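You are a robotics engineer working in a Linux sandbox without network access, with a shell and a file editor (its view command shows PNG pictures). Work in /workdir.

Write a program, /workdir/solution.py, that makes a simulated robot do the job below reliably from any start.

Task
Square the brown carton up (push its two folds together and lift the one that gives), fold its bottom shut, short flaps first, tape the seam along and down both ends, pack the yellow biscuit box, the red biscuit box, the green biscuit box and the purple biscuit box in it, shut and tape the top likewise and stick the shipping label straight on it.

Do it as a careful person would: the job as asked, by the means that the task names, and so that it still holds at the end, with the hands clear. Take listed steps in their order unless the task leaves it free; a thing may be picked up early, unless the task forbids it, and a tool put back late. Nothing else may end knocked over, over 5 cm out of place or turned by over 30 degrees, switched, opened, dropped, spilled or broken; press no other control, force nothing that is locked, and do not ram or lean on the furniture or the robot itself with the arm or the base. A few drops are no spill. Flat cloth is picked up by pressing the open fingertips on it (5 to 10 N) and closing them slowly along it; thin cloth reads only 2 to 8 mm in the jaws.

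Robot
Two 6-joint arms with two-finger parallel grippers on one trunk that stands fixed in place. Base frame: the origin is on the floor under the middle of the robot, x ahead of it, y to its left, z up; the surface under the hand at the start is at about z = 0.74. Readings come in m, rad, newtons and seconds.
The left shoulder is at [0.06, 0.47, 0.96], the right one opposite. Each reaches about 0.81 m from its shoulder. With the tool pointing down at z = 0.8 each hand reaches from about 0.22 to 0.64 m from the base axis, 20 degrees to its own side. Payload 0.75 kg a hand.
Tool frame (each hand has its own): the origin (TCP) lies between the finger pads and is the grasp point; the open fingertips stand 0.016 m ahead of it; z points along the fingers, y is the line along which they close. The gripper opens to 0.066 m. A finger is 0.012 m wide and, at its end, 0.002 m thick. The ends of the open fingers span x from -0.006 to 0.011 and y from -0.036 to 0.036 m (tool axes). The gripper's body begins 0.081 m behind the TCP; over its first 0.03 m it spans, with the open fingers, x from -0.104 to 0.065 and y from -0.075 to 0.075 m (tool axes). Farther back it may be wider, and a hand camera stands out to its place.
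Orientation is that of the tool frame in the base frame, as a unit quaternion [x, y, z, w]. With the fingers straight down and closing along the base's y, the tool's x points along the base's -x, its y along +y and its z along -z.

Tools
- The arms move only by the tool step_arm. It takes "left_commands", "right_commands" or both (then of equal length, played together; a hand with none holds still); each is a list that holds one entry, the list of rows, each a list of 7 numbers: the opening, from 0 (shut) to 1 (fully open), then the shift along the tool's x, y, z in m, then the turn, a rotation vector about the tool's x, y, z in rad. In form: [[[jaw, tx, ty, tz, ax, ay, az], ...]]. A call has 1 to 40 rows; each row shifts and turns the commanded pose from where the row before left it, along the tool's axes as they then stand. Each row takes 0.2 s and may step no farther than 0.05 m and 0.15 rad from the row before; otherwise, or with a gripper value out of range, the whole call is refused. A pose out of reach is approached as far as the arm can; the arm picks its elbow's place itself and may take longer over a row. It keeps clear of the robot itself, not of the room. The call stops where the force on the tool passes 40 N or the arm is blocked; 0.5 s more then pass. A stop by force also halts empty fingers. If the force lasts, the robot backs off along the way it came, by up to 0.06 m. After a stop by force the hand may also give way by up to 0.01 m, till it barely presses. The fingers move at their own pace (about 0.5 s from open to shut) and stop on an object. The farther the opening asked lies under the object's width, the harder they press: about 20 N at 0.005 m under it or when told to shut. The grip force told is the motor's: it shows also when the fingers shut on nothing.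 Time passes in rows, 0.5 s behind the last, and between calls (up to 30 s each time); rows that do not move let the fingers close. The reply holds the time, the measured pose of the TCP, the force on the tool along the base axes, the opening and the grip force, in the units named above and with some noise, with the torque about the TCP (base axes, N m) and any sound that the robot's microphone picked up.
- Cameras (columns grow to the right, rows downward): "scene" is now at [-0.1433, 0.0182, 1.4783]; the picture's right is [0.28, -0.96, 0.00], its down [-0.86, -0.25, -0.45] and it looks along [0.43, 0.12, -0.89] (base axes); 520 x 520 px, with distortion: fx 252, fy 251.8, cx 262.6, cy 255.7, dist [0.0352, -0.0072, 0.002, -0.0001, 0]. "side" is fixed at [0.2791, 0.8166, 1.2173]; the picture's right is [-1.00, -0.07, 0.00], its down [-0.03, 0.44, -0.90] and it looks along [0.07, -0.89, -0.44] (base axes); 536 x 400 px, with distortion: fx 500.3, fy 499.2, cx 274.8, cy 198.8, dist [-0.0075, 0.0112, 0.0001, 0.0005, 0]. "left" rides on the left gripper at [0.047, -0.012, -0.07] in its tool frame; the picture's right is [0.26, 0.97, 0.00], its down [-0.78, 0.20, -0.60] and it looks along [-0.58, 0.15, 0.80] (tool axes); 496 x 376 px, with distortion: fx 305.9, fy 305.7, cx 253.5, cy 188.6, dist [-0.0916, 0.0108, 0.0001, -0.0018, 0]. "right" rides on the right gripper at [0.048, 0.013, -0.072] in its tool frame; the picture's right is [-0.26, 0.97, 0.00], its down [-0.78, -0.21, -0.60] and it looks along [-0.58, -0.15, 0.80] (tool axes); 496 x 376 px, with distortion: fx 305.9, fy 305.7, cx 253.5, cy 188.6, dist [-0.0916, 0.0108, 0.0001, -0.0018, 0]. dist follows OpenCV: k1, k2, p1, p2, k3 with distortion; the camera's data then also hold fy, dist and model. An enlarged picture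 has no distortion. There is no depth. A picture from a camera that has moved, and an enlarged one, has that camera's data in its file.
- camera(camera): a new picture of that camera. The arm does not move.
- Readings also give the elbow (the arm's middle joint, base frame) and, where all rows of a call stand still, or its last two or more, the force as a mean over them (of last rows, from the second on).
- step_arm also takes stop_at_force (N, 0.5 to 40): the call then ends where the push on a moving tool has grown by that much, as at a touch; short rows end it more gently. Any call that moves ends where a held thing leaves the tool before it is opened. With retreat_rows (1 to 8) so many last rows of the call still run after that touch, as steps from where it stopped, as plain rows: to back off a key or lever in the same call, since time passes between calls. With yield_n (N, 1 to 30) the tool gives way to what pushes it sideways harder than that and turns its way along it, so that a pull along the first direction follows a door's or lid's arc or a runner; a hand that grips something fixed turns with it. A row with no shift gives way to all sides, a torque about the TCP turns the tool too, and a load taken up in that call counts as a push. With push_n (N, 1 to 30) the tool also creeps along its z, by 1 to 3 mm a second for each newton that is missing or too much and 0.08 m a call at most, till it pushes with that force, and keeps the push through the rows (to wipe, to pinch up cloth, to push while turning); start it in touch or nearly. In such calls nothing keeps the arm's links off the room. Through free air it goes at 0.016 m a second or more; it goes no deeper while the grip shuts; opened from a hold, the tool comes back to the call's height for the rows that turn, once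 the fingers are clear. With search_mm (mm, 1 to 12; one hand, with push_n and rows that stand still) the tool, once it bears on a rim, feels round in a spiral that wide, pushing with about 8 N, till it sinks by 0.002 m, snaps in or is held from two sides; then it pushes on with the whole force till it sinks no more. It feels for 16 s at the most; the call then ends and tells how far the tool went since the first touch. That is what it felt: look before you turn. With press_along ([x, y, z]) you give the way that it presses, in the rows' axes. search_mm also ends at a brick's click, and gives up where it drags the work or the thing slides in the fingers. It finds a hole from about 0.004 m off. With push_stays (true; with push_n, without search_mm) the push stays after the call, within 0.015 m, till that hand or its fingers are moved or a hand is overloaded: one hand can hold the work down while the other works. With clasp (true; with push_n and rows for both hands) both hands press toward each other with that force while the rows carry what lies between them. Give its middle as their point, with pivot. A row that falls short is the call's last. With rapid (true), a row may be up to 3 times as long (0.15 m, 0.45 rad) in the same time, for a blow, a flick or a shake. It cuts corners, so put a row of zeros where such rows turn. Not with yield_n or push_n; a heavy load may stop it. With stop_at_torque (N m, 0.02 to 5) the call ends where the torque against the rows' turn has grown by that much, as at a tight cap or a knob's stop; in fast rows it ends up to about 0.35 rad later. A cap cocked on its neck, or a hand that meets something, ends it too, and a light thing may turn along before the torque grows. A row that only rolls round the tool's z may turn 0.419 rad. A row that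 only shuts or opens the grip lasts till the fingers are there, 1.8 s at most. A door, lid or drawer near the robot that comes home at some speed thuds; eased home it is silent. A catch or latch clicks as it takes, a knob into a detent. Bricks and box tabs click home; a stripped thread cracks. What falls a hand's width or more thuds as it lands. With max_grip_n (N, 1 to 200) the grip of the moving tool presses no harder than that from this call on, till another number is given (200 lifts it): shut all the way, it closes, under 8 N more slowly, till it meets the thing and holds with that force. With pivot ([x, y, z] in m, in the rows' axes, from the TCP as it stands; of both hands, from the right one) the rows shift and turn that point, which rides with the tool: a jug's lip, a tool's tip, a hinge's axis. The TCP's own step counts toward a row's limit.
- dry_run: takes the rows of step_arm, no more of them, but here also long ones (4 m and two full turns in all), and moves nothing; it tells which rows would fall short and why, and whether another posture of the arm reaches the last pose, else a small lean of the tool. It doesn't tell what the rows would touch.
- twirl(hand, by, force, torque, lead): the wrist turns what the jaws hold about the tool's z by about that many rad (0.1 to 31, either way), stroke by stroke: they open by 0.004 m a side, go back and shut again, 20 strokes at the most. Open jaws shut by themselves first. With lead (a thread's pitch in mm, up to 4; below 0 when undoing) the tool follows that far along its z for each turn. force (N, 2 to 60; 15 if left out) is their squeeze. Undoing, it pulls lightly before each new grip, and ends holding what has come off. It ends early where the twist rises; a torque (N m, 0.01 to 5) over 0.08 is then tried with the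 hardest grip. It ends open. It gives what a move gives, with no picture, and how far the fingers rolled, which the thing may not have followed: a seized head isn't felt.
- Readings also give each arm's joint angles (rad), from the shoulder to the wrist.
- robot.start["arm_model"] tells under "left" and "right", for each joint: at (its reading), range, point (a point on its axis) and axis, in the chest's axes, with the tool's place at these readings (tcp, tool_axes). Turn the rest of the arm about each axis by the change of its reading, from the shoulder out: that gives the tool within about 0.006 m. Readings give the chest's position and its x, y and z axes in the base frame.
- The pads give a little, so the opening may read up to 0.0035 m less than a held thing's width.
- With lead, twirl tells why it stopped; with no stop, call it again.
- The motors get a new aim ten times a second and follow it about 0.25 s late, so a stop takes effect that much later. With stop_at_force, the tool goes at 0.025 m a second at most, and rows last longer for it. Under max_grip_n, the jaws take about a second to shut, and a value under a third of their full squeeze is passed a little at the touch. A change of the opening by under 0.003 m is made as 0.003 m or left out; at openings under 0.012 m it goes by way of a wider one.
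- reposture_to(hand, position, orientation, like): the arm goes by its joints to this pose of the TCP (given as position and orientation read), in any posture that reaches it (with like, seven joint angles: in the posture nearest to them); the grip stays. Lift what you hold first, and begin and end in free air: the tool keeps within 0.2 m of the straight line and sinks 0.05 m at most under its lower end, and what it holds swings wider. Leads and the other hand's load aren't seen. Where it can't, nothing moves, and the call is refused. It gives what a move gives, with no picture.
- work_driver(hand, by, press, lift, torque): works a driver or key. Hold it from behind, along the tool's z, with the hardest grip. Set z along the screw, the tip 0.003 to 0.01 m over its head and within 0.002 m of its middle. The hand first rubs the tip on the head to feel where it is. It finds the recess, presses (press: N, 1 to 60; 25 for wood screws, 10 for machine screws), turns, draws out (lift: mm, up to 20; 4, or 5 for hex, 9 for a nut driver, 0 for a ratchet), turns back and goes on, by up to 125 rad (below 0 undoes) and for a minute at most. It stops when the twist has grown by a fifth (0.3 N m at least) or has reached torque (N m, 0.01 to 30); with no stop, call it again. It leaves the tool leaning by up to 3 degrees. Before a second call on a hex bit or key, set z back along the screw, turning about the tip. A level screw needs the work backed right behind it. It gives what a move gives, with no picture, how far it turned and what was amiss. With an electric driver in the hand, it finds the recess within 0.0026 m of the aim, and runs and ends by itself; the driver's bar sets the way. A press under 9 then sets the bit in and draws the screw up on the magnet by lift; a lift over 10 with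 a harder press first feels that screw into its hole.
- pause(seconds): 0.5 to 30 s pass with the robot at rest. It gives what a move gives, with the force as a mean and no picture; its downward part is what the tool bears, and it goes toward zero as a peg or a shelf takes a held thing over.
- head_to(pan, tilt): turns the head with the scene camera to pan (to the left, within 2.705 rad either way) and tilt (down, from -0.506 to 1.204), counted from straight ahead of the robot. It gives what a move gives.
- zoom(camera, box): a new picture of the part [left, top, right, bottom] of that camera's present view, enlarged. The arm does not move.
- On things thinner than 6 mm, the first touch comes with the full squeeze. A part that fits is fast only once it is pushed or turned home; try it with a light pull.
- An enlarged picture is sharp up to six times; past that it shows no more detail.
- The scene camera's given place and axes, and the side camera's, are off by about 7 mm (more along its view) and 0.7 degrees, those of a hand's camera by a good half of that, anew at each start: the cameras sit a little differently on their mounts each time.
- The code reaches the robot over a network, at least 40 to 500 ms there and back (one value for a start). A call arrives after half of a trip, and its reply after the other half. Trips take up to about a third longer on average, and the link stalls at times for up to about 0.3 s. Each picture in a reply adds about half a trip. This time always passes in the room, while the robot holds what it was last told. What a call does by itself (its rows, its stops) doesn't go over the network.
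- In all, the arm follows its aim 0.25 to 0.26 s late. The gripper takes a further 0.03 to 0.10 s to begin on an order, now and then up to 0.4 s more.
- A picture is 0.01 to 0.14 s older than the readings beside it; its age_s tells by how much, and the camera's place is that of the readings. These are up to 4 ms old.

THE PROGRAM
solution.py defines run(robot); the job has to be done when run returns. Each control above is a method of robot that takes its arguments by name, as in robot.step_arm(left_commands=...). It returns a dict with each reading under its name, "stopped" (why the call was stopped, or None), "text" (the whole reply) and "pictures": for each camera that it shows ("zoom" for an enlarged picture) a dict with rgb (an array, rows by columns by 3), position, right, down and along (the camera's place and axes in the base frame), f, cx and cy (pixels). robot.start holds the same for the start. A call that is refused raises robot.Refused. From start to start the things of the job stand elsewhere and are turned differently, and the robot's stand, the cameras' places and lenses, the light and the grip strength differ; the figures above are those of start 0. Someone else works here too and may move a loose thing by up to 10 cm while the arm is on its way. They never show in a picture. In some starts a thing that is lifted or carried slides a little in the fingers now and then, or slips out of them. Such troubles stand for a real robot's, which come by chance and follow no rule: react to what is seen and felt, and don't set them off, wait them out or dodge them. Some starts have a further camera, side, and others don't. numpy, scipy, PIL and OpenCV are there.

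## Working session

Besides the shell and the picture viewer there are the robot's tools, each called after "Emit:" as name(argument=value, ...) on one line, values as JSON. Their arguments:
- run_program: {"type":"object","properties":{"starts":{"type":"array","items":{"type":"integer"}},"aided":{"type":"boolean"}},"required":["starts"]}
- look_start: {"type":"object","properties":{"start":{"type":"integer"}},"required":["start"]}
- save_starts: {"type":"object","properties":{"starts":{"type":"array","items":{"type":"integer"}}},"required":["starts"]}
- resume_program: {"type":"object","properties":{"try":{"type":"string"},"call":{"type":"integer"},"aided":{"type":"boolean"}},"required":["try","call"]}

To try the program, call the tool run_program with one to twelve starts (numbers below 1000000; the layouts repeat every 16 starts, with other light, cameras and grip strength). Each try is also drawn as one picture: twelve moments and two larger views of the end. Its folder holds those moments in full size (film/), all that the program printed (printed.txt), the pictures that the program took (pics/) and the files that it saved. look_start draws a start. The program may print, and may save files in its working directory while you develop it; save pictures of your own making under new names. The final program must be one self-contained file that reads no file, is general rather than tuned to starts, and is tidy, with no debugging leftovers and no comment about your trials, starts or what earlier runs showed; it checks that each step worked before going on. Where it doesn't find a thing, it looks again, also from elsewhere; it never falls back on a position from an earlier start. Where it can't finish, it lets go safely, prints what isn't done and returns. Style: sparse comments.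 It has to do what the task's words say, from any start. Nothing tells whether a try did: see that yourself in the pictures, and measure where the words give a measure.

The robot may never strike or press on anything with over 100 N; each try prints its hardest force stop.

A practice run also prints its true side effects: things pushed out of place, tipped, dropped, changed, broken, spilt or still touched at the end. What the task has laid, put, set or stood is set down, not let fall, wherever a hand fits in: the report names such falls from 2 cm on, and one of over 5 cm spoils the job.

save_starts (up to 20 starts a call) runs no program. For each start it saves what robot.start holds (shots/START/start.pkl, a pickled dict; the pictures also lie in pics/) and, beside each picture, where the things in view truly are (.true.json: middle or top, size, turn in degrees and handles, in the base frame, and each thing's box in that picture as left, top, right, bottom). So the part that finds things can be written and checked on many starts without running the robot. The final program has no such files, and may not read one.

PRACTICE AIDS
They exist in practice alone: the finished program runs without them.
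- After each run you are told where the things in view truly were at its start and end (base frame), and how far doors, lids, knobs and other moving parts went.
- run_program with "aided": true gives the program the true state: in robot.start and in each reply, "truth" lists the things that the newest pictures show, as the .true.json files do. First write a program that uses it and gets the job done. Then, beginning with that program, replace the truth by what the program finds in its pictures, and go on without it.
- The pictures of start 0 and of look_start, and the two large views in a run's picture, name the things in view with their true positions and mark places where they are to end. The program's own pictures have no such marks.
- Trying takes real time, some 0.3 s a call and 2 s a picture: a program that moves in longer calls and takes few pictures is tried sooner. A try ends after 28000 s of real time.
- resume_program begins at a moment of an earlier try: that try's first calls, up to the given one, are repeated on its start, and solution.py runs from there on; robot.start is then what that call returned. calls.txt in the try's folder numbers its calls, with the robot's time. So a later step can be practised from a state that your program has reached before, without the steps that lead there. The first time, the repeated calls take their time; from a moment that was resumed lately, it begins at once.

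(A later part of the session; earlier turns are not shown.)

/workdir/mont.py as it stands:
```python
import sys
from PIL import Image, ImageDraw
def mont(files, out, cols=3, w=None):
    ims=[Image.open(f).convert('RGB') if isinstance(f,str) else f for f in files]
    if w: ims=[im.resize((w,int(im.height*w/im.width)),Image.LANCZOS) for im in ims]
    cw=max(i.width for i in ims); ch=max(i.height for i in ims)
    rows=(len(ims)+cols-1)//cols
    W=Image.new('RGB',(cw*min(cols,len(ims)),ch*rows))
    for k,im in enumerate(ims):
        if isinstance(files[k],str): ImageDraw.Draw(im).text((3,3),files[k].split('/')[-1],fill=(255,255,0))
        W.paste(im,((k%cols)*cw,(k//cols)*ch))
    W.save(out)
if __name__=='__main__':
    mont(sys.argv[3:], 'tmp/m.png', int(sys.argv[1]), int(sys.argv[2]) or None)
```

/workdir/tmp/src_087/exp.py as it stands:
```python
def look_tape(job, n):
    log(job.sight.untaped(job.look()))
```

```bash
cd /workdir && cat src/room.py src/eye.py
```

```text
@cache
def grid(lo, hi, step=0.012):
    axes = [np.linspace(a, b, 2 + int((b - a) / step)) for a, b in zip(lo, hi)]
    P = np.stack(np.meshgrid(*axes), -1).reshape(-1, 3)
    return P[(np.isclose(P, lo) | np.isclose(P, hi)).sum(1) >= 1]


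def finger_corners(s):
    """Cross-section of the +y finger, shut, at s behind its tip."""
    t = min(s, 0.065)
    return [(x, y, TIP - s) for x in (-0.003 - 0.34 * t, 0.01 + 0.29 * t) for y in (0.087 * t, 0.0015 + 0.36 * t)]


FINGER = np.array([p for s in np.arange(0, 0.091, 0.009) for p in finger_corners(s)])
BODY = np.vstack([grid(*b) for b in (((-0.018, -0.075, -0.101), (0.018, 0.075, -0.076)),
                                     ((0.035, -0.027, -0.097), (0.063, 0.027, -0.072)),
                                     ((-0.112, -0.025, -0.134), (-0.03, 0.025, -0.091)),
                                     ((-0.035, -0.03, -0.23), (0.035, 0.03, -0.101)))])


def hand_points(T, jaw, fingers=True):
    side = FINGER + [0, 0.033 * jaw, 0]
    return at(T, np.vstack([BODY, side, side * [1, -1, 1]]) if fingers else BODY)


class Block:
    """A cuboid or drum: its middle as a frame, its size and its colour."""

    def __init__(self, T, size, colour=None, drum=False):
        self.T, self.half, self.colour, self.drum = T, np.array(size) / 2, colour, drum

    @cached_property
    def bounds(self):
        reach = np.abs(self.T[:3, :3]) @ self.half
        return (self.T[:3, 3] - reach).tolist(), (self.T[:3, 3] + reach).tolist()

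    def meets(self, lo, hi):
        return all(a < d and c < b for a, b, c, d in zip(lo, hi, *self.bounds))

    def gap(self, P):
        P = at(inv(self.T), P)
        d = np.column_stack([np.hypot(P[:, 0], P[:, 1]), np.abs(P[:, 2])]) - self.half[1:] if self.drum else np.abs(P) - self.half
        return float((np.linalg.norm(np.maximum(d, 0), axis=1) + np.minimum(d.max(1), 0)).min())

    def points(self):
        return at(self.T, grid(tuple(-self.half), tuple(self.half), 0.02))

    def hit(self, eye, rays):
        """How far each ray goes to meet it, and the normal there."""
        o, d = at(inv(self.T), eye) / self.half, rays @ self.T[:3, :3] / self.half + 1e-9
        near, far = (-np.sign(d) - o) / d, (np.sign(d) - o) / d
        if self.drum:
            a, b = (d[:, :2] ** 2).sum(1), d[:, :2] @ o[:2]
            root = np.sqrt(np.maximum(b * b - a * (o[:2] @ o[:2] - 1), 0))
            near[:, :2], far[:, :2] = ((-b - root) / a)[:, None], ((-b + root) / a)[:, None]
        t = near.max(1)
        return np.where((t > 0) & (t < far.min(1)), t, np.inf), self.T[:3, :3].T[near.argmax(1)]

    def edges(self, eye, step):
        """Points along its edges in units of its half size, and the edges' directions."""
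        def spread(length):
            n = int(length / step) + 1
            return (np.arange(n) + 0.5) * 2 / n - 1

        lines, corners = [], [(a, b) for a in (-1, 1) for b in (-1, 1)]
        if self.drum:
            o = at(inv(self.T), eye)[:2] / self.half[:2]
            sides = np.arctan2(o[1], o[0]) + np.array([-1, 1]) * np.arccos(1 / max(1, np.hypot(*o)))
            corners = list(zip(np.cos(sides), np.sin(sides)))
            lines = [([cos(a), sin(a), z], [-sin(a), cos(a), 0]) for a in 180 * spread(6.3 * self.half[0]) for z in (-1, 1)]
        for k in (2,) if self.drum else range(3):
            lines += [(np.insert(np.array(c, float), k, t), np.eye(3)[k]) for c in corners for t in spread(2 * self.half[k])]
        return np.array(lines).swapaxes(0, 1)


DECK = Block(frame(None, [-0.13, 0, 0.787]), [0.6, 1.3, 0.092])


HAND = [Block(frame(None, p), size) for p, size in (([0.003, 0, -0.03], [0.04, 0.09, 0.092]),
                                                    ([0, 0, -0.089], [0.036, 0.15, 0.025]),
                                                    ([0.045, 0, -0.085], [0.036, 0.054, 0.025]),
                                                    ([-0.07, 0, -0.113], [0.084, 0.05, 0.043]),
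                                                    ([0, 0, -0.17], [0.07, 0.06, 0.13]))]


def forearm(hand, q):
    T = pose_for(hand, np.r_[q[:4], 0, 0])
    return Block(T @ frame(None, [0, 0, -WRIST - FORE / 2]), [0.06, 0.06, FORE])


def gap(P, blocks, table=True, most=0.045):
    lo, hi = (P.min(0) - most).tolist(), (P.max(0) + most).tolist()
    return min([most] + [lo[2] + most - TABLE] * table + [b.gap(P) for b in blocks if b.meets(lo, hi)])


def sweep(hand, a, b):
    """Postures from a to b, each within one row of the last; only the wrist's pitch moves while it is straight."""
    stops = [a, b]
    if a[4] * b[4] < 0:
        middle = a + (b - a) * np.clip(a[4] / (a[4] - b[4]), 0.3, 0.7)
        stops[1:1] = [np.r_[middle[:4], 0.3 * np.sign(q[4]), middle[5]] for q in (a, b)]
    way = []
    for a, b in zip(stops, stops[1:]):
        poses = [pose_for(hand, q) for q in np.linspace(a, b, 9)]
        n = 8 * max(max(np.linalg.norm(B[:3, 3] - A[:3, 3]) / 0.038, np.linalg.norm(rotvec(A[:3, :3].T @ B[:3, :3])) / 0.125)
                    for A, B in zip(poses, poses[1:]))
        way += list(np.linspace(a, b, 2 + int(max(n, np.abs(b - a).max() / 0.18)))[1:])
    return way


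def free_way(hand, start, end, shape, blocks, spare=0.03):
    """Postures from start to end that keep the hand clear of the blocks, as far as its two ends allow."""
    def clearance(q):
        return gap(at(pose_for(hand, q), shape), blocks)

    def exits(q):
        T = pose_for(hand, q)
        out = np.sign(SHOULDER[hand][1]) * Y
        ways = [[q]]
        for d in (0.07 * Z, -0.07 * T[:3, 2], 0.14 * Z, 0.1 * Z + 0.12 * out, 0.22 * Z + 0.1 * out):
            way = [q]
            for P in between(T, shifted(T, d), 0.035):
                way.append(joints_for(hand, P, way[-1]))
                if slack(way[-1]) < 0.02 or np.abs(way[-1] - way[-2]).max() > 0.5:
                    break
            else:
                ways.append(way)
        aloft = postures(hand, frame(aim(-Z, Y), [0.27, 0.33 * out[1], 1.05]))[0][:3]
        ways += [w + sweep(hand, w[-1], np.r_[aloft, w[-1][3:]]) for w in ways[:4]]
        return [(w, min(map(clearance, w))) for w in ways]

    enough = min(spare, clearance(start) - 0.002, clearance(end) - 0.002)
    pairs = sorted(((a, b) for a in exits(start) for b in exits(end)), key=lambda p: len(p[0][0]) + len(p[1][0]))
    best = (-1.0, None)
    for (a, gap_a), (b, gap_b) in pairs:
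        if min(gap_a, gap_b) > best[0]:
            middle = sweep(hand, a[-1], b[-1])
            gaps = [clearance(q) for q in middle]
            inner = min(gaps[3:-3], default=spare) - spare + enough
            best = max(best, (min(gap_a, gap_b, inner, *gaps), a[1:] + middle + b[-2::-1]), key=lambda r: r[0])
            if best[0] >= enough:
                break
    return best[1]


class Rehearsal(Rig):
    """Goes through moves in thought, and rates them 1 if they leave enough room, else less."""

    def __init__(self, rig, floor):
        self.reply = rig.reply
        self.room, self.load, self.arms = dict(rig.room), dict(rig.load), copy.deepcopy(rig.arms)
        self.rating, self.floor = 1.0, floor
        self.in_the_way, self.swept = set(), [np.zeros((0, 3))]

    def rate(self, value, what):
        self.rating = min(self.rating, value)
        if self.rating <= self.floor:
            raise Failed(f"no room: {what}")

    def clear(self, P, what, spare, deck):
        self.swept.append(P[P[:, 2] < TABLE + 0.05])
        lo, hi = (P.min(0) - 0.02).tolist(), (P.max(0) + 0.02).tolist()
        for name, block in self.room.items():
            if name != "carton" and (deck or name != "deck") and block.meets(lo, hi):
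                rating = block.gap(P) / (deck if name == "deck" else spare)
                if name not in BISCUITS:
                    self.rate(rating, f"{what} and {name}")
                elif rating < 0.7:
                    self.in_the_way.add(name)

    def fits(self, block):
        flat_lying = block.half[2] < 0.01
        self.clear(block.points(), "carton", 0.008, 0 if flat_lying else 0.014)

    def play(self, steps, pushes):
        rows = list(zip(*steps.values()))
        for poses in rows:
            for hand, T in zip(steps, poses):
                arm = self.arms[hand]
                change = np.abs(T - arm.goal)
                if max(change[:, 3].max() / 0.01, change.max() / 0.08) > (1e-4 if poses is rows[-1] else 1):
                    q = joints_for(hand, T, arm.q)
                    if slack(q) < 0 or np.abs(q - arm.q).max() > 0.7:
                        raise Failed(f"the {hand} hand cannot reach {np.round(T[:3, 3], 2)}")
                    self.rate(min(slack(q) / 0.05, (abs(q[4]) - 0.08) / 0.08), f"{hand} joints")
                    arm.goal, arm.q = T, q
                    self.inspect(hand)

    def inspect(self, hand):
        arm = self.arms[hand]
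        body, loads = at(arm.goal, BODY), [at(arm.goal, block.points()) for block in self.load[hand]]
        self.clear(hand_points(arm.goal, arm.jaw), f"{hand} hand", 0.012, 0.02)
        self.rate((body[:, 2].min() - TABLE) / 0.015, f"{hand} hand and table")
        for P in loads:
            self.clear(P, f"{hand} load", 0.012, 0.02)
        if np.linalg.norm(arm.goal[:3, 3] - self.goal(OTHER[hand])[:3, 3]) < 0.4:
            self.rate(gap(np.vstack([body, *loads]), self.blocks(OTHER[hand])[1:], False, 0.012) / 0.01, "the two arms")

    def travel(self, hand, end):
        self.arms[hand].rebase(pose_for(hand, end), end)
        self.inspect(hand)

    def pose(self, hand):
        return self.arms[hand].goal

    def listen(self):
        return "rip"

    def pause(self, seconds):
        pass

    def check_grip(self, hand, what, least, most):
        pass


# Hue with its half width, and least and most saturation, in light that makes the table grey.
COLOURS = {"card": (31, 10, 0.27, 0.57), "tape": (30, 10, 0.57, 1.1), "red": (2, 14, 0.35, 1.1),
           "yellow": (50, 11, 0.47, 1.1), "green": (122, 35, 0.17, 1.1), "purple": (280, 40, 0.17, 1.1)}


def likeness(rgb, colour):
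    """From 0 to 1, how much of this colour each pixel is."""
    def ramp(value, width):
        return np.clip(0.5 + value / width, 0, 1)

    h, s, v = np.moveaxis(cv2.cvtColor(np.ascontiguousarray(rgb, np.float32), cv2.COLOR_RGB2HSV), -1, 0)
    if colour == "dark":
        return ramp(0.72 - v, 0.4) * ramp(0.14 - s * v, 0.06)
    if colour == "white":
        return ramp(v - 1.12, 0.25) * ramp(0.24 - s, 0.1)
    hue, width, least, most = COLOURS[colour]
    return ramp(width - np.abs(wrap(h - hue)), 5) * ramp(s - least, 0.1) * ramp(most - s, 0.06) * ramp(v - 0.25, 0.1)


class View:
    """A picture with its camera."""

    def __init__(self, pic, fix=np.eye(4), grey=128.0):
        self.rgb = (pic["rgb"] / grey).astype(np.float32)
        self.K = np.array([[pic["f"], 0, pic["cx"]], [0, pic.get("fy", pic["f"]), pic["cy"]], [0, 0, 1.0]])
        self.dist = np.array(pic.get("dist", np.zeros(5)), float)
        R = Rot.from_matrix(np.column_stack([pic["right"], pic["down"], pic["along"]])).as_matrix()
        self.T = frame(R, pic["position"]) @ fix
        self.eye = self.T[:3, 3]

    def project(self, P):
        c = at(inv(self.T), P)
        x, y = np.moveaxis(c[..., :2] / np.maximum(c[..., 2:], 1e-3), -1, 0)
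        k1, k2, p1, p2 = self.dist[:4]
        r2 = np.minimum(x * x + y * y, 4)
        k = 1 + k1 * r2 + k2 * r2 * r2
        u = x * k + 2 * p1 * x * y + p2 * (r2 + 2 * x * x)
        v = y * k + p1 * (r2 + 2 * y * y) + 2 * p2 * x * y
        return np.stack([self.K[0, 0] * u + self.K[0, 2], self.K[1, 1] * v + self.K[1, 2]], -1)

    def rays(self, uv):
        n = cv2.undistortPoints(np.asarray(uv, float).reshape(-1, 1, 2), self.K, self.dist).reshape(-1, 2)
        return np.column_stack([n, np.ones(len(n))]) @ self.T[:3, :3].T

    def on_plane(self, uv, z):
        d = self.rays(uv)
        return self.eye + d * ((z - self.eye[2]) / d[:, 2])[:, None]

    def sample(self, uv):
        return cv2.remap(self.rgb, uv.astype(np.float32), None, cv2.INTER_LINEAR, borderMode=cv2.BORDER_REPLICATE)

    def cast(self, blocks, uv):
        """For each pixel the first block met (-1 for none), its depth and its normal."""
        rays = self.rays(uv)
        depth, normal = map(np.array, zip(*(b.hit(self.eye, rays) for b in blocks)))
        first = depth.argmin(0), np.arange(len(rays))
        return np.where(np.isfinite(depth[first]), first[0], -1), np.minimum(depth[first], 9), normal[first]

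    def outline(self, parts, screens):
        """The visible edge points of a model: whose they are, where, their normals and the colours beside them."""
        def depth(P):
            return at(inv(self.T), P)[..., 2]

        step = 7 * max(0.05, np.median([depth(b.T[:3, 3]) for b in parts])) / self.K[0, 0]
        found = [(n, *b.edges(self.eye, step)) for n, b in enumerate(parts) if b.colour]
        owner, place = np.concatenate([np.full(len(p), n) for n, p, _ in found]), np.vstack([p for _, p, _ in found])
        P = edge_points(parts, owner, place)
        uv = self.project(P)
        along = self.project(P + 1e-4 * np.vstack([d @ parts[n].T[:3, :3].T for n, _, d in found])) - uv
        normal = along[:, ::-1] * [1, -1] / (np.linalg.norm(along, axis=1, keepdims=True) + 1e-12)
        blocks = parts + list(screens)
        (a, da, na), (b, db, nb) = (self.cast(blocks, uv + s * normal) for s in (-0.3, 0.3))
        colours = np.array([b.colour or "hidden" for b in parts] + ["hidden"] * len(screens) + [""])[np.column_stack([a, b])]
        behind = np.column_stack([da, db]) > depth(P)[:, None] + 0.01
        colours[behind & (colours == "hidden")] = ""
        shown = (np.minimum(da, db) > depth(P) - 0.004) & ((a == owner) | (b == owner)) & (colours != "hidden").all(1)
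        shown &= (colours[:, 0] != colours[:, 1]) | (np.abs((na * nb).sum(1)) < 0.9) | behind.any(1)
        shown &= ((uv > 4) & (uv < np.array(self.rgb.shape[1::-1]) - 5)).all(1)
        return owner[shown], place[shown], uv[shown], normal[shown], colours[shown]

    def steps(self, uv, normal, colours, reach):
        """Along each normal, the four likeliest steps between the colours: their offsets and strengths."""
        t = np.arange(-reach - 4, reach + 5)
        line = uv[:, None] + t[:, None] * normal[:, None]
        rgb = np.mean([self.sample(line + s * normal[:, None, ::-1] * [1, -1]) for s in (-2, -1, 0, 1, 2)], 0)
        rise = np.linalg.norm(rgb[:, 2:] - rgb[:, :-2], axis=2)
        before, here, after = rise[:, 2:-4], rise[:, 3:-3], rise[:, 4:-2]
        gate = np.zeros_like(here)
        for colour in set(colours.ravel()) - {""}:
            like = likeness(rgb, colour)
            a, b = like[:, 1:-7], like[:, 7:-1]
            first, second = (colours == colour).T[..., None]
            gate = np.maximum(gate, np.where(first & second, 0.6 * np.minimum(a, b), (first * 1.0 - second) * (a - b)))
        strength = gate * here ** 2 / (here ** 2 + 0.06 ** 2) * ((here >= before) & (here > after))
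        offset = t[4:-4] + np.clip(0.5 * (before - after) / (before + after - 2 * here - 1e-9), -0.5, 0.5)
        best = np.argsort(-strength, axis=1)[:, :4]
        return np.take_along_axis(offset, best, 1), np.take_along_axis(strength, best, 1)


def edge_points(parts, owner, place):
    T, half = np.array([b.T for b in parts])[owner], np.array([b.half for b in parts])[owner]
    return np.einsum("nij,nj->ni", T[:, :3, :3], place * half) + T[:, :3, 3]


def fit(views, model, guess, doubt, screens=()):
    """The parameters that lay model(*parameters) on the pictures, and the share of its outline that was found."""
    guess, doubt = np.array(guess, float), np.array(doubt, float)
    x, rng = np.zeros(len(guess)), np.random.default_rng(0)
    for spread, starts in ((1.0, 120), (0.35, 30), (0.1, 1), (0.05, 1)):
        parts, *nudged = [model(*(guess + doubt * (x + d))) for d in np.vstack([0 * x, 0.01 * np.eye(len(x))])]
        rows = []
        for view in views:
            owner, place, uv, normal, colours = view.outline(parts, screens)
            if len(uv):
                J = np.column_stack([((view.project(edge_points(p, owner, place)) - uv) * normal).sum(1) / 0.01 for p in nudged])
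                reach = int(np.clip(2.5 * spread * np.linalg.norm(J, axis=1).max(), 6, 90))
                rows.append((J, *view.steps(uv, normal, colours, reach), colours[:, 0] != colours[:, 1]))
        if sum(len(r[0]) for r in rows) < 8:
            return guess, 0.0
        J, offset, strength, outer = map(np.concatenate, zip(*rows))
        D = spread * rng.normal(size=(starts, len(x))) * (np.arange(starts) > 0)[:, None]
        for width in np.geomspace(max(2.0, 0.3 * spread * np.median(np.linalg.norm(J, axis=1))), 1.2, 7):
            miss = offset - (D @ J.T)[..., None]
            near = strength * np.exp(-0.5 * (miss / width) ** 2)
            share = near / (near.sum(2, keepdims=True) + 0.3) / (2 * width) ** 2
            A = (J.T * share.sum(2)[:, None]) @ J + np.eye(len(x))
            D += np.linalg.solve(A, ((share * miss).sum(2) @ J - D - x)[..., None])[..., 0]
        found = (strength * np.exp(-0.5 * ((offset - (D @ J.T)[..., None]) / 1.8) ** 2)).max(2)
        best = np.argmax(found.sum(1) - 0.5 * ((D + x) ** 2).sum(1))
        x += D[best]
    return guess + doubt * x, float(found[best][outer].sum() / max(outer.sum(), 30))


def part(T, middle, size, colour=None, drum=False):
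    return Block(T @ frame(None, middle), size, colour, drum)


def motion(pivot, *step):
    """A shift, and a turn about pivot by a rotation vector in degrees."""
    R = rotation(np.radians(step[3:]))
    return frame(R, pivot - R @ pivot + step[:3])


def carried(T, parts):
    return [Block(T @ b.T, 2 * b.half, b.colour, b.drum) for b in parts]


def carton_parts(K, angle, bottom, top):
    """The carton about its middle K (x to the left wall, y to the back one, z to the top); flaps go front, right, back, left."""
    across = WIDE * np.array([-cos(angle), sin(angle), 0])
    corners = [LONG * X - across, -LONG * X - across, -LONG * X + across, LONG * X + across]
    parts = []
    for n, (a, b) in enumerate(zip(corners, corners[1:] + corners[:1])):
        along, length, hinge = unit(b - a), np.linalg.norm(b - a), WALL / 2 - 0.0035 * (n % 2)
        W = K @ frame(np.column_stack([along, np.cross(Z, along), Z]), (a + b) / 2)
        parts.append(part(W, [0, 0.0015, 0], [length, 0.003, WALL], "card"))
        for s, folds in ((-1, bottom), (1, top)):
            H = W @ frame(turn(X, s * folds[n]), [0, 0, s * hinge])
            parts.append(part(H, [0, 0.0015, s * FLAP / 2], [length - 0.004, 0.003, FLAP], "card"))
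    return parts
```

```bash
cd /workdir && cat src/dev.py; cat tmp/t.py tmp/ld.py tmp/ed.py O
```

```text
import json, pickle, os, sys, types, traceback, time
np.set_printoptions(precision=4, suppress=True, linewidth=220)
_LOG = open("log.txt", "w")
TRUTH, CALLS, OPT = {}, [0], {"watch": False}
def log(*a):
    print(*a, file=_LOG, flush=True)
def fmt(c):
    if isinstance(c, np.ndarray) and c.shape == (4, 4): return '(%.3f %.3f %.0f)' % tuple(place_of(c))
    if isinstance(c, (tuple, list, np.ndarray)): return '[' + ' '.join(map(fmt, c)) + ']'
    return '%.3g' % c if isinstance(c, (float, np.floating)) else str(c)
def mm(v): return '[' + ' '.join('%.0f' % (1000 * x) for x in v) + ']'
class Counter:
    def __init__(self, robot):
        self._r, self.start, self.Refused = robot, robot.start, robot.Refused
    def __getattr__(self, k):
        f = getattr(self._r, k)
        def call(**kw):
            CALLS[0] += 1
            r = f(**kw)
            if k in ("zoom", "camera") and "truth" in r:
                TRUTH.clear(); TRUTH.update({t["name"].replace("brown carton ", "").replace(" biscuit box", ""): t for t in r["truth"]})
            hs = " ".join(l for l in r["text"].split("\n") if l.startswith("heard"))
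            if r.get("stopped"): log(f"!! {CALLS[0]} {k}", r["stopped"][:100], hs)
            elif hs: log(f"   {CALLS[0]}", hs[:100])
            if k == "step_arm":
                extra = [l for l in r["text"].split("\n") if l.strip() and not l.startswith(("time_s", "left_", "right_", "chest", "head", "left joints", "right joints", "truth", "heard", "stop"))]
                if extra: log(f"?? {CALLS[0]}", str(extra)[:250])
            return r
        return call
def true_box():
    t = TRUTH
    th = [t[k]["now"] if k != "back wall" else 180 - t[k]["now"] for k in ("right wall", "left wall", "back wall") if k in t]
    th = th[0] if th else 90.0
    c, s = cos(th), sin(th)
    o = np.array([-0.067 * c, 0.067 * s, 0])
    loc = {"left wall": (0.1 - 0.134 * c, 0.134 * s, 0), "right wall": (-0.1, 0, 0), "back wall": (-0.1 - 0.134 * c, 0.134 * s, 0)}
    for e, sg in (("bottom", -1), ("top", 1)):
        loc.update({f"front {e} flap": (0, -0.0015, sg * 0.0455), f"back {e} flap": (-0.134 * c, 0.134 * s + 0.0015, sg * 0.0455),
                    f"left {e} flap": (0.1015 - 0.067 * c, 0.067 * s, sg * 0.042), f"right {e} flap": (-0.1015 - 0.067 * c, 0.067 * s, sg * 0.042)})
    A, B = [], []
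    for k, p in loc.items():
        if k in t: A.append(np.array(p) - o); B.append(t[k]["pivot"])
        if k in t and k.endswith("wall"): A.append(np.array(p) - o - 0.06 * Z); B.append(t[k]["pivot"] + 0.06 * np.array(t[k]["axis"]))
    if "brown carton" in t: A.append(np.array([0, -0.0015, 0]) - o); B.append(t["brown carton"]["centre"])
    A, B = np.array(A), np.array(B); assert len(A) >= 3
    R = Rot.align_vectors(B - B.mean(0), A - A.mean(0))[0].as_matrix()
    return frame(R, B.mean(0) - R @ A.mean(0)), th
def true_carton():
    try: K, th = true_box()
    except Exception: return "?"
    p = at(K, [0.067 * cos(th), -0.067 * sin(th), 0]) if abs(K[2, 2]) < 0.5 else K[:3, 3]
    fl = " ".join(f"{k[0]}{k.split()[1][0]}{v['now']:.0f}" for k, v in sorted(TRUTH.items(), key=lambda kv: kv[0].split()[1:] + [kv[0]]) if k.endswith("flap") and abs(v["now"]) > 3)
    fl = fl.replace("bb90 ", "").replace("fb90 ", "").replace("lb90 ", "").replace("rb90", "")
    tilt = min(np.degrees(np.arccos(min(1, abs(K[2, k])))) for k in (1, 2))
    return f"{p[0]:.3f} {p[1]:.3f} {wrap(yaw_of(K) - 90, 180):.0f} th{th:.0f}" + (f" tilt{tilt:.0f} z{K[2, 3]:.3f}" if tilt > 2 else "") + " " + fl
def true_gun(rig):
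    g = TRUTH["red tape gun"]; h = np.array(g["handles"][0]); d = np.array(g["centre"]) - h
    return frame(Rot.align_vectors([unit(d), rig.pose("right")[:3, 1]], [unit([0.093, 0.017, 0]), Y], weights=[100, 1])[0].as_matrix(), h)
_fit, LAST = fit, []
def fit(views, model, guess, doubt, screens=()):
    x, share = _fit(views, model, guess, doubt, screens); LAST.append((views[0], model(*x), screens, share)); del LAST[:-40]
    return x, share
def overlay(name, v, parts, screens):
    im = np.clip(v.rgb * 130, 0, 255).astype(np.uint8).copy()
    for u, w in v.outline(parts, screens)[2]: cv2.circle(im, (int(round(u)), int(round(w))), 1, (0, 255, 255), -1)
    cv2.imwrite(f"v{CALLS[0]:04d}_{name.replace(' ', '_')}.jpg", im[..., ::-1])
def sight_note(self, name, *w):
    if name in HANDS: return (w[0] < 7 or w[1] > 0.9) and log("  align", name, *map(fmt, w[:3]))
    if name == "contents": return log(f"  {CALLS[0]} contents", w[0])
    if name == "tape":
        im = np.clip(w[0].rgb * 150, 0, 255).astype(np.uint8).copy()
        for u, v in w[0].project(w[1]): cv2.circle(im, (int(round(u)), int(round(v))), 1, (0, 255, 255), -1)
        cv2.imwrite(f"v{CALLS[0]:04d}_tape.jpg", im[..., ::-1])
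        return log(f"  {CALLS[0]} tape", *(["%.2f" % v for v in w[2]] if w[2].max() > 0.75 else ["ok %.2f" % w[2].max()]))
    x, share, t = w[0], w[1], ""
    for v, parts, screens, s in LAST[::-1]:
        if s == share: overlay(name, v, parts, screens); break
    if name.startswith("confirm"):
        if (share > 0.45 and np.hypot(*x[:2]) < 0.0055) or w[2] <= 25: return
    elif name == "carton": t = true_carton()
    elif name in TRUTH:
        b = TRUTH[name]; e = x[:2] - b["centre"][:2]; a = wrap(x[2] - b["yaw"], 180); t = f"err {mm(e)} {a:.0f}"
        if np.linalg.norm(e) < 0.003 and abs(a) < 4 and share > 0.6: return
    elif name == "gun" and "red tape gun" in TRUTH:
        g = TRUTH["red tape gun"]; t = f"err {mm(x[:2] - at(flat(*g['handles'][0], g['yaw']), ROLL)[:2])} {x[2] - g['yaw']:.0f}"
    elif name in ("feeder", "label") and "shipping label" in TRUTH:
        b = TRUTH["shipping label"]; t = f"true {b['centre']} {b['yaw']} {b['tilt']}"
    elif name == "held":
        if "red tape gun" not in TRUTH: return
        G = true_gun(self.rig); E = LAST[-1][1][3].T[:3, 3]; H = inv(self.rig.pose("right")) @ G
        return log(f"  {CALLS[0]} held {share:.2f} err", mm(E - at(G, ROLLER)), "psi", round(np.degrees(np.arctan2(H[0, 0], H[2, 0]))))
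    log(f"  {CALLS[0]} see {name}", fmt(x), f"{share:.2f}", *w[2:], t)
Sight.note = sight_note
def job_note(self, tag, *w):
    rig = self.rig
    if isinstance(rig, Rehearsal): return
    if tag == "step":
        log(f"## step {w[0]} {list(WORK)[w[0]]} try {w[1]} call {CALLS[0]} t={rig.reply['time_s']:.0f} real={time.time() - T0:.0f}")
        if not w[1]: checkpoint(self, w[0])
        if w[0] >= OPT.get("stop", 99) or w[1] >= OPT.get("tries", 9): raise SystemError("stop")
    elif tag == "trouble":
        log("!! TROUBLE", CALLS[0], str(w[0])[:110], [f.name for f in traceback.extract_tb(w[0].__traceback__)[1:] if f.name not in ("play", "move", "go", "both", "perform")])
        peek(self, "trouble")
    elif w or tag.startswith("rated"):
        if not tag.endswith("1.00") or "rehearse" in tag: log("  " + tag, *map(fmt, w))
    else:
        out = [f"  {CALLS[0]} {tag}: lag"] + [mm(rig.lag(h)) for h in HANDS] + ["o", *[round(1000 * rig.opening(h), 1) for h in HANDS]]
        if OPT["watch"]:
            peek(self, tag); out += [true_carton()]
            if "red tape gun" in TRUTH and TRUTH["red tape gun"]["centre"][2] > 0.78:
                D = inv(self.C) @ true_gun(rig); out += ["roller", mm(at(D, ROLLER)), "lean", round(np.degrees(np.arctan2(-D[1, 0], -D[2, 0])))]
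            log(*out)
Moves.note = job_note
def peek(job, tag, size=0.26):
    if "scene" not in job.sight.grey: return
    v = job.sight.zoom(np.array([0.36, -0.04, 0.86]), size)
    cv2.imwrite(f"v{CALLS[0]:04d}_{''.join(c for c in tag if c.isalpha())[:10]}.jpg", np.clip(v.rgb * 130, 0, 255).astype(np.uint8)[..., ::-1])
def as_module():
    m = types.ModuleType(Rig.__module__); m.__dict__.update(globals()); sys.modules[Rig.__module__] = m
def checkpoint(job, n):
    robot = job.rig.robot; job.rig.robot = job.sight.robot = None
    pickle.dump((CALLS[0], n, job, dict(FAULTS)), open(f"cp{n}.pkl", "wb")); job.rig.robot = job.sight.robot = robot
T0 = time.time()
def run(robot):
    import warnings; warnings.simplefilter('ignore')
    as_module(); OPT.update(OPTIONS); robot = Counter(robot)
    try:
        if OPT.get("cp"):
            CALLS[0], n, job, faults = pickle.load(open("/workdir/runs/" + OPT["cp"], "rb")); FAULTS.update(faults); job.rig.robot = job.sight.robot = robot; job.rig.sounds = ""; job.packed = set(job.packed)
            if OPT.get("call"): CALLS[0] = OPT["call"]; job.rig.reply = robot.start; job.rig.rebase(*HANDS)
        else:
            rig = Rig(robot); job, n = Job(rig, Sight(rig)), 0
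        OPT.get("main", carry_out)(job, n)
        peek(job, "end", 0.15); log("## end", CALLS[0], true_carton(), f"real={time.time() - T0:.0f}")
    except Exception as e:
        log("!! CRASH", repr(e), [(f.name, f.lineno) for f in traceback.extract_tb(e.__traceback__)[1:]])
__name__='x'; exec(open('tmp/off.py').read())
def ev(j,f,*c):
    t=j.trial(-0.6); t.rig.rate=lambda v,w,r=t.rig: (v<r.rating) and (setattr(r,'rating',v),setattr(r,'what',w))
    try: f(t,*c)
    except Failed as e: return -9,short_(str(e).split('[')[0])+''.join(str(e).partition('[')[1:]),t
    return t.rig.rating,short_(t.rig.what),t
def tab(j,f,rows,cols):
    print(' '*12,*['%-16s'%fmt(c) for c in cols])
    for r in rows: print('%-12s'%fmt(r),*['%5.2f %-10s'%(lambda e:(e[0],e[1][:10]))(ev(j,f,r,c)) for c in cols])
def top(j,f,choices,n=4):
    res=sorted(((*ev(j,f,*c),c) for c in choices),key=lambda r:-r[0])
    for r in res[:n]: print('  %.2f'%r[0],r[1],fmt(r[3]),*r[2].rig.in_the_way)
def resume(path):
    calls,n,job,faults=pickle.load(open('/workdir/runs/'+path,'rb')); FAULTS.update(faults); return job
def grip_at(psi): return frame(aim([cos(psi), 0, sin(psi)], Y), [GRIP, 0, 0]) @ frame(None, [-0.004, 0, -0.012])
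import pickle,sys,types
src=''.join(open(f'/workdir/src/{n}.py').read() for n in ('core','room','eye','sight','job','plan') if __import__('os').path.exists(f'/workdir/src/{n}.py'))
m=types.ModuleType('<run_path>'); m.sys=sys; exec(src,m.__dict__); sys.modules['<run_path>']=m
globals().update({k:v for k,v in m.__dict__.items() if not k.startswith('__')})
np.set_printoptions(precision=3,suppress=True,linewidth=200)
def cp(n): return pickle.load(open('/workdir/runs/'+n,'rb'))
class Fake:
    """Ideal robot for offline reach checks."""
    class Refused(Exception): pass
    def __init__(self, start):
        self.start=dict(start); self.s=dict(start); self.s['stopped']=None; self.s['text']=''; self.n=0; self.rows=0; self.rig=None; self.trace=[]
    def step_arm(self, **kw):
        self.n+=1
        for h in HANDS:
            g=DECK.gap(hand_points(self.rig.arms[h].goal,self.rig.arms[h].jaw))
            if g<0.018: print('deck gap',self.n,h,round(g,3),self.rig.arms[h].goal[:3,3],self.rig.arms[h].goal[:3,2],self.rig.arms[h].goal[:3,0])
        self.rows+=max(len(v[0]) for k,v in kw.items() if k.endswith('commands'))
        for h in HANDS:
            self.s[h+'_opening']=0.049; a=self.rig.arms[h]; self.s[h+'_position']=a.goal[:3,3]; self.s[h+'_orientation']=Rot.from_matrix(a.goal[:3,:3]).as_quat(); self.s[h+'_joint angles']=np.insert(a.q,2,0)
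        return dict(self.s)
    def pause(self,**k): return dict(self.s)
def fake(start=3):
    r=Fake(pickle.load(open(f'/workdir/shots/{start}/start.pkl','rb'))); rig=Rig(r); r.rig=rig
    j=Moves(rig,None)
    return j,rig
def explain(hand,path):
    for q in postures(hand,path[0]):
        out=[]
        for A,B in zip(path[:1]+path,path):
            m,q2=margin(hand,[A,B],q); out.append(f"{m:.2f}"); q=q2
            if m<0: out.append(str(q.round(2))+str(B[:3,3].round(3))); 
            if m<=-1: break
        print(hand,*out)
_enter=Rig.enter
def enter(self,hand,path,**k):
    try: return _enter(self,hand,path,**k)
    except Failed:
        if type(self) is Rig: explain(hand,list(np.reshape(path,(-1,4,4))))
        raise
Rig.enter=enter
def sub(path, old, new, count=1):
    path='/workdir/src/'+path+'.py' if '/' not in path else path
    s=open(path).read(); assert old in s, (path, old); open(path,'w').write(s.replace(old,new,count))
def between(path, a, b, new):
    path='/workdir/src/'+path+'.py' if '/' not in path else path
    s=open(path).read(); i=s.index(a); j=s.index(b,i+1) if b else len(s); open(path,'w').write(s[:i]+new+s[j:])
#!/bin/bash
# ./O [-v] layouts : offline rehearsal on two cores
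export OMP_NUM_THREADS=1 OPENBLAS_NUM_THREADS=1; v=""; [ "$1" = "-v" ] && { v=-v; shift; }
rm -f tmp/o_*.txt; echo "$@" | tr ' ' '\n' | timeout 570 xargs -P2 -I{} sh -c "python3 tmp/off.py $v {} > tmp/o_{}.txt 2>&1"
for s in "$@"; do cat tmp/o_$s.txt | sed 's/ 1.00  / 1 /g' | grep -v '^$'; done
```

```bash
cd /workdir && for s in 13 2; do echo "=== $s"; awk '/^## step 4/{p=1} /^## step 5/{p=0} p' runs/087_start$s/log.txt | grep -v "see \|rated" | cut -c1-170 | head -48; done
```

```text
=== 13
## step 4 taping the bottom try 0 call 241 t=468 real=561
  256 pressed: lag [1 3 -6] [-0 -3 -0] o 42.9 26.4 0.324 -0.029 31 th90 
  270 hanging: lag [1 1 -6] [-5 -8 -0] o 42.9 21.8 0.324 -0.028 31 th90  roller [-16 -444 -19] lean 21
  273 held 0.02 err [-151 -71 -115] psi -20
  273 swung: lag [2 1 -6] [-5 2 3] o 42.9 21.8 0.324 -0.028 31 th90  roller [-0 -409 113] lean 8
  276 held 0.05 err [-156 -64 -113] psi -19
  279 poised (-0.04, 0.045, -10): lag [2 1 -6] [0 -1 2] o 42.9 21.8 0.324 -0.028 31 th90  roller [183 -58 156] lean -10
  281 [-0.025  0.016 -8.     0.002]: lag [2 1 -6] [-1 2 6] o 42.9 21.8 0.324 -0.028 31 th90  roller [185 -44 123] lean -8
  283 [-0.025  0.012 -8.     0.002]: lag [2 1 -6] [1 5 17] o 42.9 21.8 0.324 -0.028 31 th90  roller [178 -47 103] lean -6
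  285 [-0.085  0.012 -8.     0.004]: lag [2 1 -6] [0 2 24] o 42.9 21.8 0.324 -0.028 31 th90  roller [180 -106 93] lean -6
  287 [ -0.085   0.03  -10.   ]: lag [2 1 -6] [-1 1 1] o 42.9 21.8 0.324 -0.028 31 th90  roller [184 -105 141] lean -10
  289 [ -0.15   0.09 -20.  ]: lag [2 1 -6] [-2 2 -5] o 42.9 21.8 0.324 -0.028 31 th90  roller [185 -192 204] lean -20
  299 pinned: lag [-4 0 -7] [-3 2 -7] o 0.0 21.8 0.329 -0.026 31 th90 bb53  roller [187 -191 207] lean -22
  302 held 0.10 err [-172 -46 -115] psi -19
  304 held 0.01 err [-164 -48 -106] psi -19
  306 poised (0.145, 0.05, -20): lag [-4 0 -7] [-1 -1 -1] o 0.0 21.8 0.329 -0.026 31 th90 bb53  roller [184 106 158] lean -20
  309 held 0.18 err [-133 -55 -108] psi -19
  313 poised (0.135, -0.034, -8, 0.004): lag [-5 0 -7] [-1 -1 3] o 0.0 21.8 0.329 -0.026 31 th90 bb53  roller [188 120 77] lean -8
  315 [ 0.06  -0.034  3.     0.004]: lag [-5 0 -7] [2 0 -0] o 0.0 21.8 0.329 -0.026 31 th90 bb53  roller [187 70 82] lean 1
  317 held 0.00 err [-155 -99 -117] psi -20
  318 [ 0.06  -0.008  3.     0.005]: lag [-5 0 -7] [2 -0 -2] o 0.0 21.8 0.329 -0.026 31 th90 bb53  roller [186 69 109] lean 2
  321 held 0.03 err [-178 -87 -113] psi -19
  325 poised (0.1, 0.035, -8): lag [-5 0 -7] [0 0 -2] o 0.0 21.8 0.329 -0.026 31 th90 bb53  roller [183 86 152] lean -9
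  327 [ 0.088  0.012 -4.     0.002]: lag [-5 0 -7] [1 -3 20] o 0.0 21.8 0.329 -0.026 31 th90 bb53  roller [181 80 98] lean -2
  329 [ -0.09    0.012 -10.      0.005]: lag [-5 0 -7] [-4 1 9] o 0.0 21.8 0.329 -0.026 31 th90 bb53  roller [188 -115 111] lean -8
  331 [ -0.095   0.028 -15.   ]: lag [-5 0 -7] [-2 3 -10] o 0.0 21.8 0.329 -0.026 31 th90 bb53  roller [185 -131 149] lean -14
  334 held 0.05 err [-189 22 -27] psi -19
  338 poised (-0.135, 0.03, -80): lag [-5 0 -7] [-0 -0 -0] o 0.0 21.8 0.329 -0.026 31 th90 bb53  roller [183 -244 48] lean -80
  341 held 0.04 err [-226 -6 -26] psi -19
  342 poised (-0.13, -0.006, -80, -0.003): lag [-6 0 -7] [-2 -0 0] o 0.0 21.8 0.329 -0.026 31 th90 bb53  roller [181 -240 11] lean -81
  344 bear -0.115: lag [-6 -0 -7] [7 -16 0] o 0.0 21.8 0.329 -0.026 31 th90 bb53  roller [178 -201 12] lean -81
  346 bear -0.098: lag [-6 -0 -7] [7 -13 0] o 0.0 21.8 0.329 -0.026 31 th90 bb53  roller [176 -186 12] lean -81
  348 bear -0.084: lag [-6 -0 -7] [8 -14 0] o 0.0 21.8 0.329 -0.026 31 th90 bb53  roller [176 -170 12] lean -81
  350 bear -0.067: lag [-6 0 -7] [9 -14 -0] o 0.0 21.8 0.329 -0.026 31 th90 bb53  roller [175 -154 12] lean -81
  352 held 0.03 err [-206 -2 -20] psi -19
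  353 [ -0.051  -0.034 -80.     -0.005]: lag [-6 0 -7] [8 -12 -0] o 0.0 21.8 0.329 -0.026 31 th90 bb53  roller [173 -139 -16] lean -81
  356 [ -0.2    0.03 -55.  ]: lag [-6 -1 -7] [-1 4 -2] o 0.0 21.8 0.328 -0.026 31 th90 bb53  roller [182 -296 95] lean -55
  358 [ -0.17   0.09 -25.  ]: lag [-6 -1 -7] [3 3 -1] o 0.0 21.8 0.328 -0.026 31 th90 bb53  roller [179 -218 193] lean -26
  361 held 0.06 err [-179 -47 -104] psi -18
  363 held 0.01 err [-162 -51 -103] psi -19
  367 poised (0.145, 0.05, -20): lag [-6 -1 -7] [1 2 13] o 0.0 21.8 0.328 -0.026 31 th90 bb53  roller [177 103 138] lean -18
  370 held 0.16 err [-139 -48 -109] psi -19
  372 poised (0.135, -0.034, -8, 0.004): lag [-6 -1 -7] [-1 -0 -0] o 0.0 21.8 0.328 -0.026 31 th90 bb53  roller [186 120 77] lean -8
  374 [ 0.06  -0.034  3.     0.004]: lag [-6 -1 -7] [0 4 11] o 0.0 21.8 0.329 -0.025 31 th90 bb53  roller [182 61 64] lean 4
  376 held 0.00 err [-157 -107 -107] psi -19
  377 [0.06  0.001 3.    0.005]: lag [-6 -1 -7] [-0 -0 -0] o 0.0 21.8 0.328 -0.026 31 th90 bb53  roller [188 67 114] lean 3
  380 held 0.01 err [-150 -72 -106] psi -18
  384 poised (0.1, 0.035, -8): lag [-6 -1 -7] [-1 -0 4] o 0.0 21.8 0.328 -0.026 31 th90 bb53  roller [182 81 141] lean -6
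=== 2
## step 4 taping the bottom try 0 call 330 t=670 real=1005
  344 pressed: lag [4 6 -6] [5 -0 2] o 42.9 26.7 0.314 -0.031 28 th90 
!! 355 step_arm stopped in row 14 (right hand): the held thing left the tool; the commanded pose is now the measured 
!! TROUBLE 355 stopped in row 14 (right hand): the held thing left the tool; the commanded pose is now the measured one ['tape', 'press_and_tack', 'take_gun']
?? 360 ["left hand out of reach, approached as far as the arm can: row 9 (row 9: the arm can't take that pose from this posture; short by 0.016 m and 0.087 rad)"]
## step 4 taping the bottom try 1 call 364 t=719 real=1056
  381 pressed: lag [1 2 -6] [6 1 -1] o 42.9 25.9 0.306 -0.023 28 th89 
  395 hanging: lag [2 3 -6] [2 9 1] o 42.9 21.9 0.306 -0.023 29 th89  roller [-124 -466 -64] lean 8
  398 held 0.60 err [1 -2 -2] psi 48
  398 swung: lag [2 3 -6] [5 8 8] o 42.9 21.9 0.306 -0.023 29 th89  roller [-205 -414 -7] lean 0
  401 held 0.63 err [0 1 -3] psi 48
  404 poised (-0.04, 0.045, -10): lag [2 3 -6] [-2 0 -1] o 42.9 21.9 0.306 -0.023 29 th89  roller [3 -43 49] lean -9
  406 [-0.025  0.016 -8.     0.002]: lag [2 3 -6] [-6 2 1] o 42.9 21.9 0.306 -0.023 29 th89  roller [10 -34 19] lean -6
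   408 heard: rip
  408 [-0.025  0.012 -8.     0.002]: lag [2 3 -6] [-6 1 1] o 42.9 21.9 0.306 -0.023 29 th89 lb91 rb91 roller [9 -35 14] lean -6
   410 heard: rip
  410 [-0.085  0.012 -8.     0.004]: lag [2 3 -6] [-1 2 2] o 42.9 21.9 0.306 -0.023 29 th89 lb91 rb91 roller [2 -89 14] lean -7
  412 [ -0.085   0.03  -10.   ]: lag [2 3 -6] [-1 4 6] o 42.9 21.9 0.306 -0.023 29 th89 lb91 rb91 roller [-4 -95 28] lean -8
   414 heard: snap
  414 [ -0.15   0.09 -20.  ]: lag [2 3 -6] [1 4 3] o 42.9 21.9 0.306 -0.023 29 th89 lb91 rb91 roller [-4 -160 90] lean -18
  422 pinned: lag [-7 0 -7] [1 5 -1] o 0.0 21.9 0.306 -0.023 28 th89  roller [-3 -159 94] lean -19
  425 held 0.62 err [2 -2 -3] psi 49
  427 held 0.72 err [-1 1 -4] psi 48
  431 poised (0.145, 0.05, -20): lag [-8 0 -7] [1 -0 1] o 0.0 21.9 0.306 -0.023 28 th89  roller [0 146 53] lean -20
  434 held 0.39 err [0 -1 -4] psi 48
  436 poised (0.135, -0.034, -8, 0.004): lag [-8 0 -7] [-0 0 1] o 0.0 21.9 0.306 -0.023 28 th89  roller [4 135 -31] lean -8
   438 heard: rip
  438 [ 0.06  -0.034  3.     0.004]: lag [-8 0 -7] [7 -3 -5] o 0.0 24.6 0.306 -0.023 28 th89  roller [-3 115 -32] lean -9
  440 held 0.17 err [31 -6 0] psi 49
  441 [ 0.06  -0.012  3.     0.005]: lag [-8 0 -7] [8 -5 1] o 0.0 24.6 0.306 -0.023 28 th89  roller [-7 114 -15] lean -9
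  444 held 0.71 err [-1 2 -4] psi 48
  445 poised (0.1, 0.035, -8): lag [-9 0 -7] [-1 -1 -1] o 0.0 21.9 0.306 -0.023 28 th89  roller [1 98 40] lean -7
   447 heard: snap, rip
  447 [ 0.088  0.012 -4.     0.002]: lag [-9 0 -7] [1 -3 3] o 0.0 21.9 0.306 -0.023 28 th89  roller [1 82 15] lean -1
   449 heard: rip, rip, rip, rip
  449 [ -0.09    0.012 -10.      0.005]: lag [-9 0 -7] [4 2 3] o 0.0 21.9 0.306 -0.024 29 th89  roller [-0 -91 14] lean -10
  451 [ -0.095   0.028 -15.   ]: lag [-9 0 -7] [4 2 -10] o 0.0 21.9 0.306 -0.024 29 th89  roller [0 -97 43] lean -15
  454 held 0.56 err [-2 1 1] psi 48
  458 poised (-0.135, 0.03, -80): lag [-9 0 -7] [3 -0 -7] o 0.0 21.9 0.306 -0.024 29 th89  roller [-2 -137 34] lean -79
  461 held 0.56 err [1 2 1] psi 48
  465 poised (-0.13, -0.006, -80, -0.003): lag [-10 0 -7] [-1 1 -9] o 0.0 21.9 0.306 -0.024 29 th89  roller [-1 -133 -0] lean -79
   467 heard: rip
  467 bear -0.115: lag [-9 1 -7] [3 -7 -7] o 0.0 23.5 0.306 -0.022 29 th89  roller [-2 -114 -19] lean -75
  469 bear -0.107: lag [-10 1 -7] [2 -4 -10] o 0.0 24.6 0.306 -0.022 29 th89  roller [-14 -116 -30] lean -71
  471 bear -0.102: lag [-10 1 -7] [-0 -2 -9] o 0.0 24.8 0.306 -0.022 29 th89  roller [-14 -117 -34] lean -70
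  473 held 0.52 err [7 6 -0] psi 51
   474 heard: rip
  474 [ -0.102  -0.012 -80.     -0.005]: lag [-10 1 -7] [-1 -3 -1] o 0.0 25.7 0.306 -0.022 29 th89  roller [-21 -117 -49] lean -70
```

```bash
cd /workdir && cat src/exp.py; ls runs/087_start13 | grep "v02[67]"; cat runs/087_start13/printed.txt | tail -22 | cut -c1-200; ls runs/087_start13/pics | wc -l
```

```text
def closeup(job, hand, P, name):
    pic = job.rig.robot.camera(camera=hand)["pictures"][hand]
    v = job.sight.hand_view(hand, (job.rig.joints(hand), pic)); u, w = v.project(P)
    u, w = int(np.clip(u, 70, 420)), int(np.clip(w, 55, 320))
    cv2.imwrite(f"z{CALLS[0]:04d}_{name}.jpg", job.rig.robot.zoom(camera=hand, box=[u - 66, w - 50, u + 66, w + 50])["pictures"]["zoom"]["rgb"][..., ::-1])
def crack(job, n):
    rig, table = job.rig, {1: 0.0, -1: 0.0}
    F, _ = job.sight.unsquared(job.C); x, forward = -0.025, 15
    dz = {1: 0.0, -1: 0.0}
    def fold(s, angle, tilt=0.0, back=0.0, up=0.0):
        y, z = s * back - LONG, table[s] + up + 0.003 + dz[s]
        if s > 0: return F @ tip_at([x, y + 2 * LONG, z - 0.0015], leaning(34, forward), -0.0015)
        return F @ tip_at([0, y - 2 * WIDE * cos(angle), z + 2 * WIDE * sin(angle)], leaning(-14), -0.033)
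    def tips(): return np.array([at(inv(F) @ rig.pose(hand), [0, side, TIP]) for hand, side in zip(HANDS, (-0.0015, -0.033))])
    def tell(tag):
        t = tips(); job.sight.zoom(F[:3, 3], 0.25)
        log(CALLS[0], tag, "L", mm(t[0] - [x, LONG, table[1]]), "R", mm(t[1] - [0, -LONG - 2 * WIDE, table[-1]]), true_carton(), [round(TRUTH[k]["now"], 1) for k in TRUTH if k.endswith("wall")])
    def press(angle, force, down):
        along = F[:3, :3] @ unit([0, LONG + WIDE * cos(angle), -WIDE * sin(angle)])
        job.both(fold, (angle,), speed=0.03, push={hand: -s * force * along - Z * down * (s > 0) for hand, s in SIGNS}, rest=1)
        tell(f"{angle} {force}")
    rig.move(jaw={"left": 0, "right": 1})
    job.enter_both(fold, (2, 0, 0.012, 0.1), (2, 0, 0.012))
    job.both(fold, (2, 0, 0.012, 0.012), speed=0.1, rest=1); rig.settle(*HANDS, within=0.002)
    job.both(fold, (0, 0, 0.012, -0.004), speed=0.015, push=dict.fromkeys(HANDS, -3 * Z), rest=1)
    table = dict(zip(table, tips()[:, 2])); log("table", mm(table.values()))
    for k, (dl, down, dr) in enumerate(((-0.0015, 3, 0), (-0.0015, 3, -0.003), (-0.0015, 3, -0.006), (0, 0, 0))):
        dz.update({1: dl, -1: dr}); log("variant", dl, down, dr)
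        job.both(fold, (2, 0, 0.01), speed=0.03, push={"left": -down * Z, "right": 0 * Z}, rest=1)
        rig.settle(*HANDS[bool(down):], within=0.0007); tell("back")
        press(2, 5, down)
        if k == 0: closeup(job, "left", at(F, [x, LONG, 0.003]), "A"); closeup(job, "right", at(F, [0, -0.234, 0.007]), "B")
        for a, f in ((6, 8), (7.5, 20), (13, 19)): press(a, f, down)
        press(2, 5, down)
        job.both(fold, (2, 0, 0.012, 0.003), speed=0.03, push=squeeze(F, 0), rest=1)
        F, _ = job.sight.unsquared(F)
v0261_confirm_gun.jpg
v0271_hanging.jpg
v0273_held.jpg
v0274_swung.jpg
v0276_held.jpg
858
```

```bash
cd /workdir && python3 mont.py 3 420 runs/087_start13/v0261_confirm_gun.jpg runs/087_start13/v0271_hanging.jpg runs/087_start13/v0273_held.jpg; ls runs/087_start13/pics | awk -F_ '$1>=262 && $1<=273' | grep png | tr '\n' ' '; sed -n 262,274p runs/087_start13/calls.txt | cut -c1-200
```

```text
264_zoom.png 267_zoom.png 262 492.0 s step_arm
263 493.0 s step_arm
264 494.4 s step_arm
265 495.3 s step_arm
266 496.3 s step_arm
267 497.3 s step_arm
268 498.7 s step_arm
269 502.5 s step_arm
270 505.3 s step_arm
271 505.4 s zoom
272 511.7 s step_arm
273 511.7 s zoom
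274 512.0 s zoom
```

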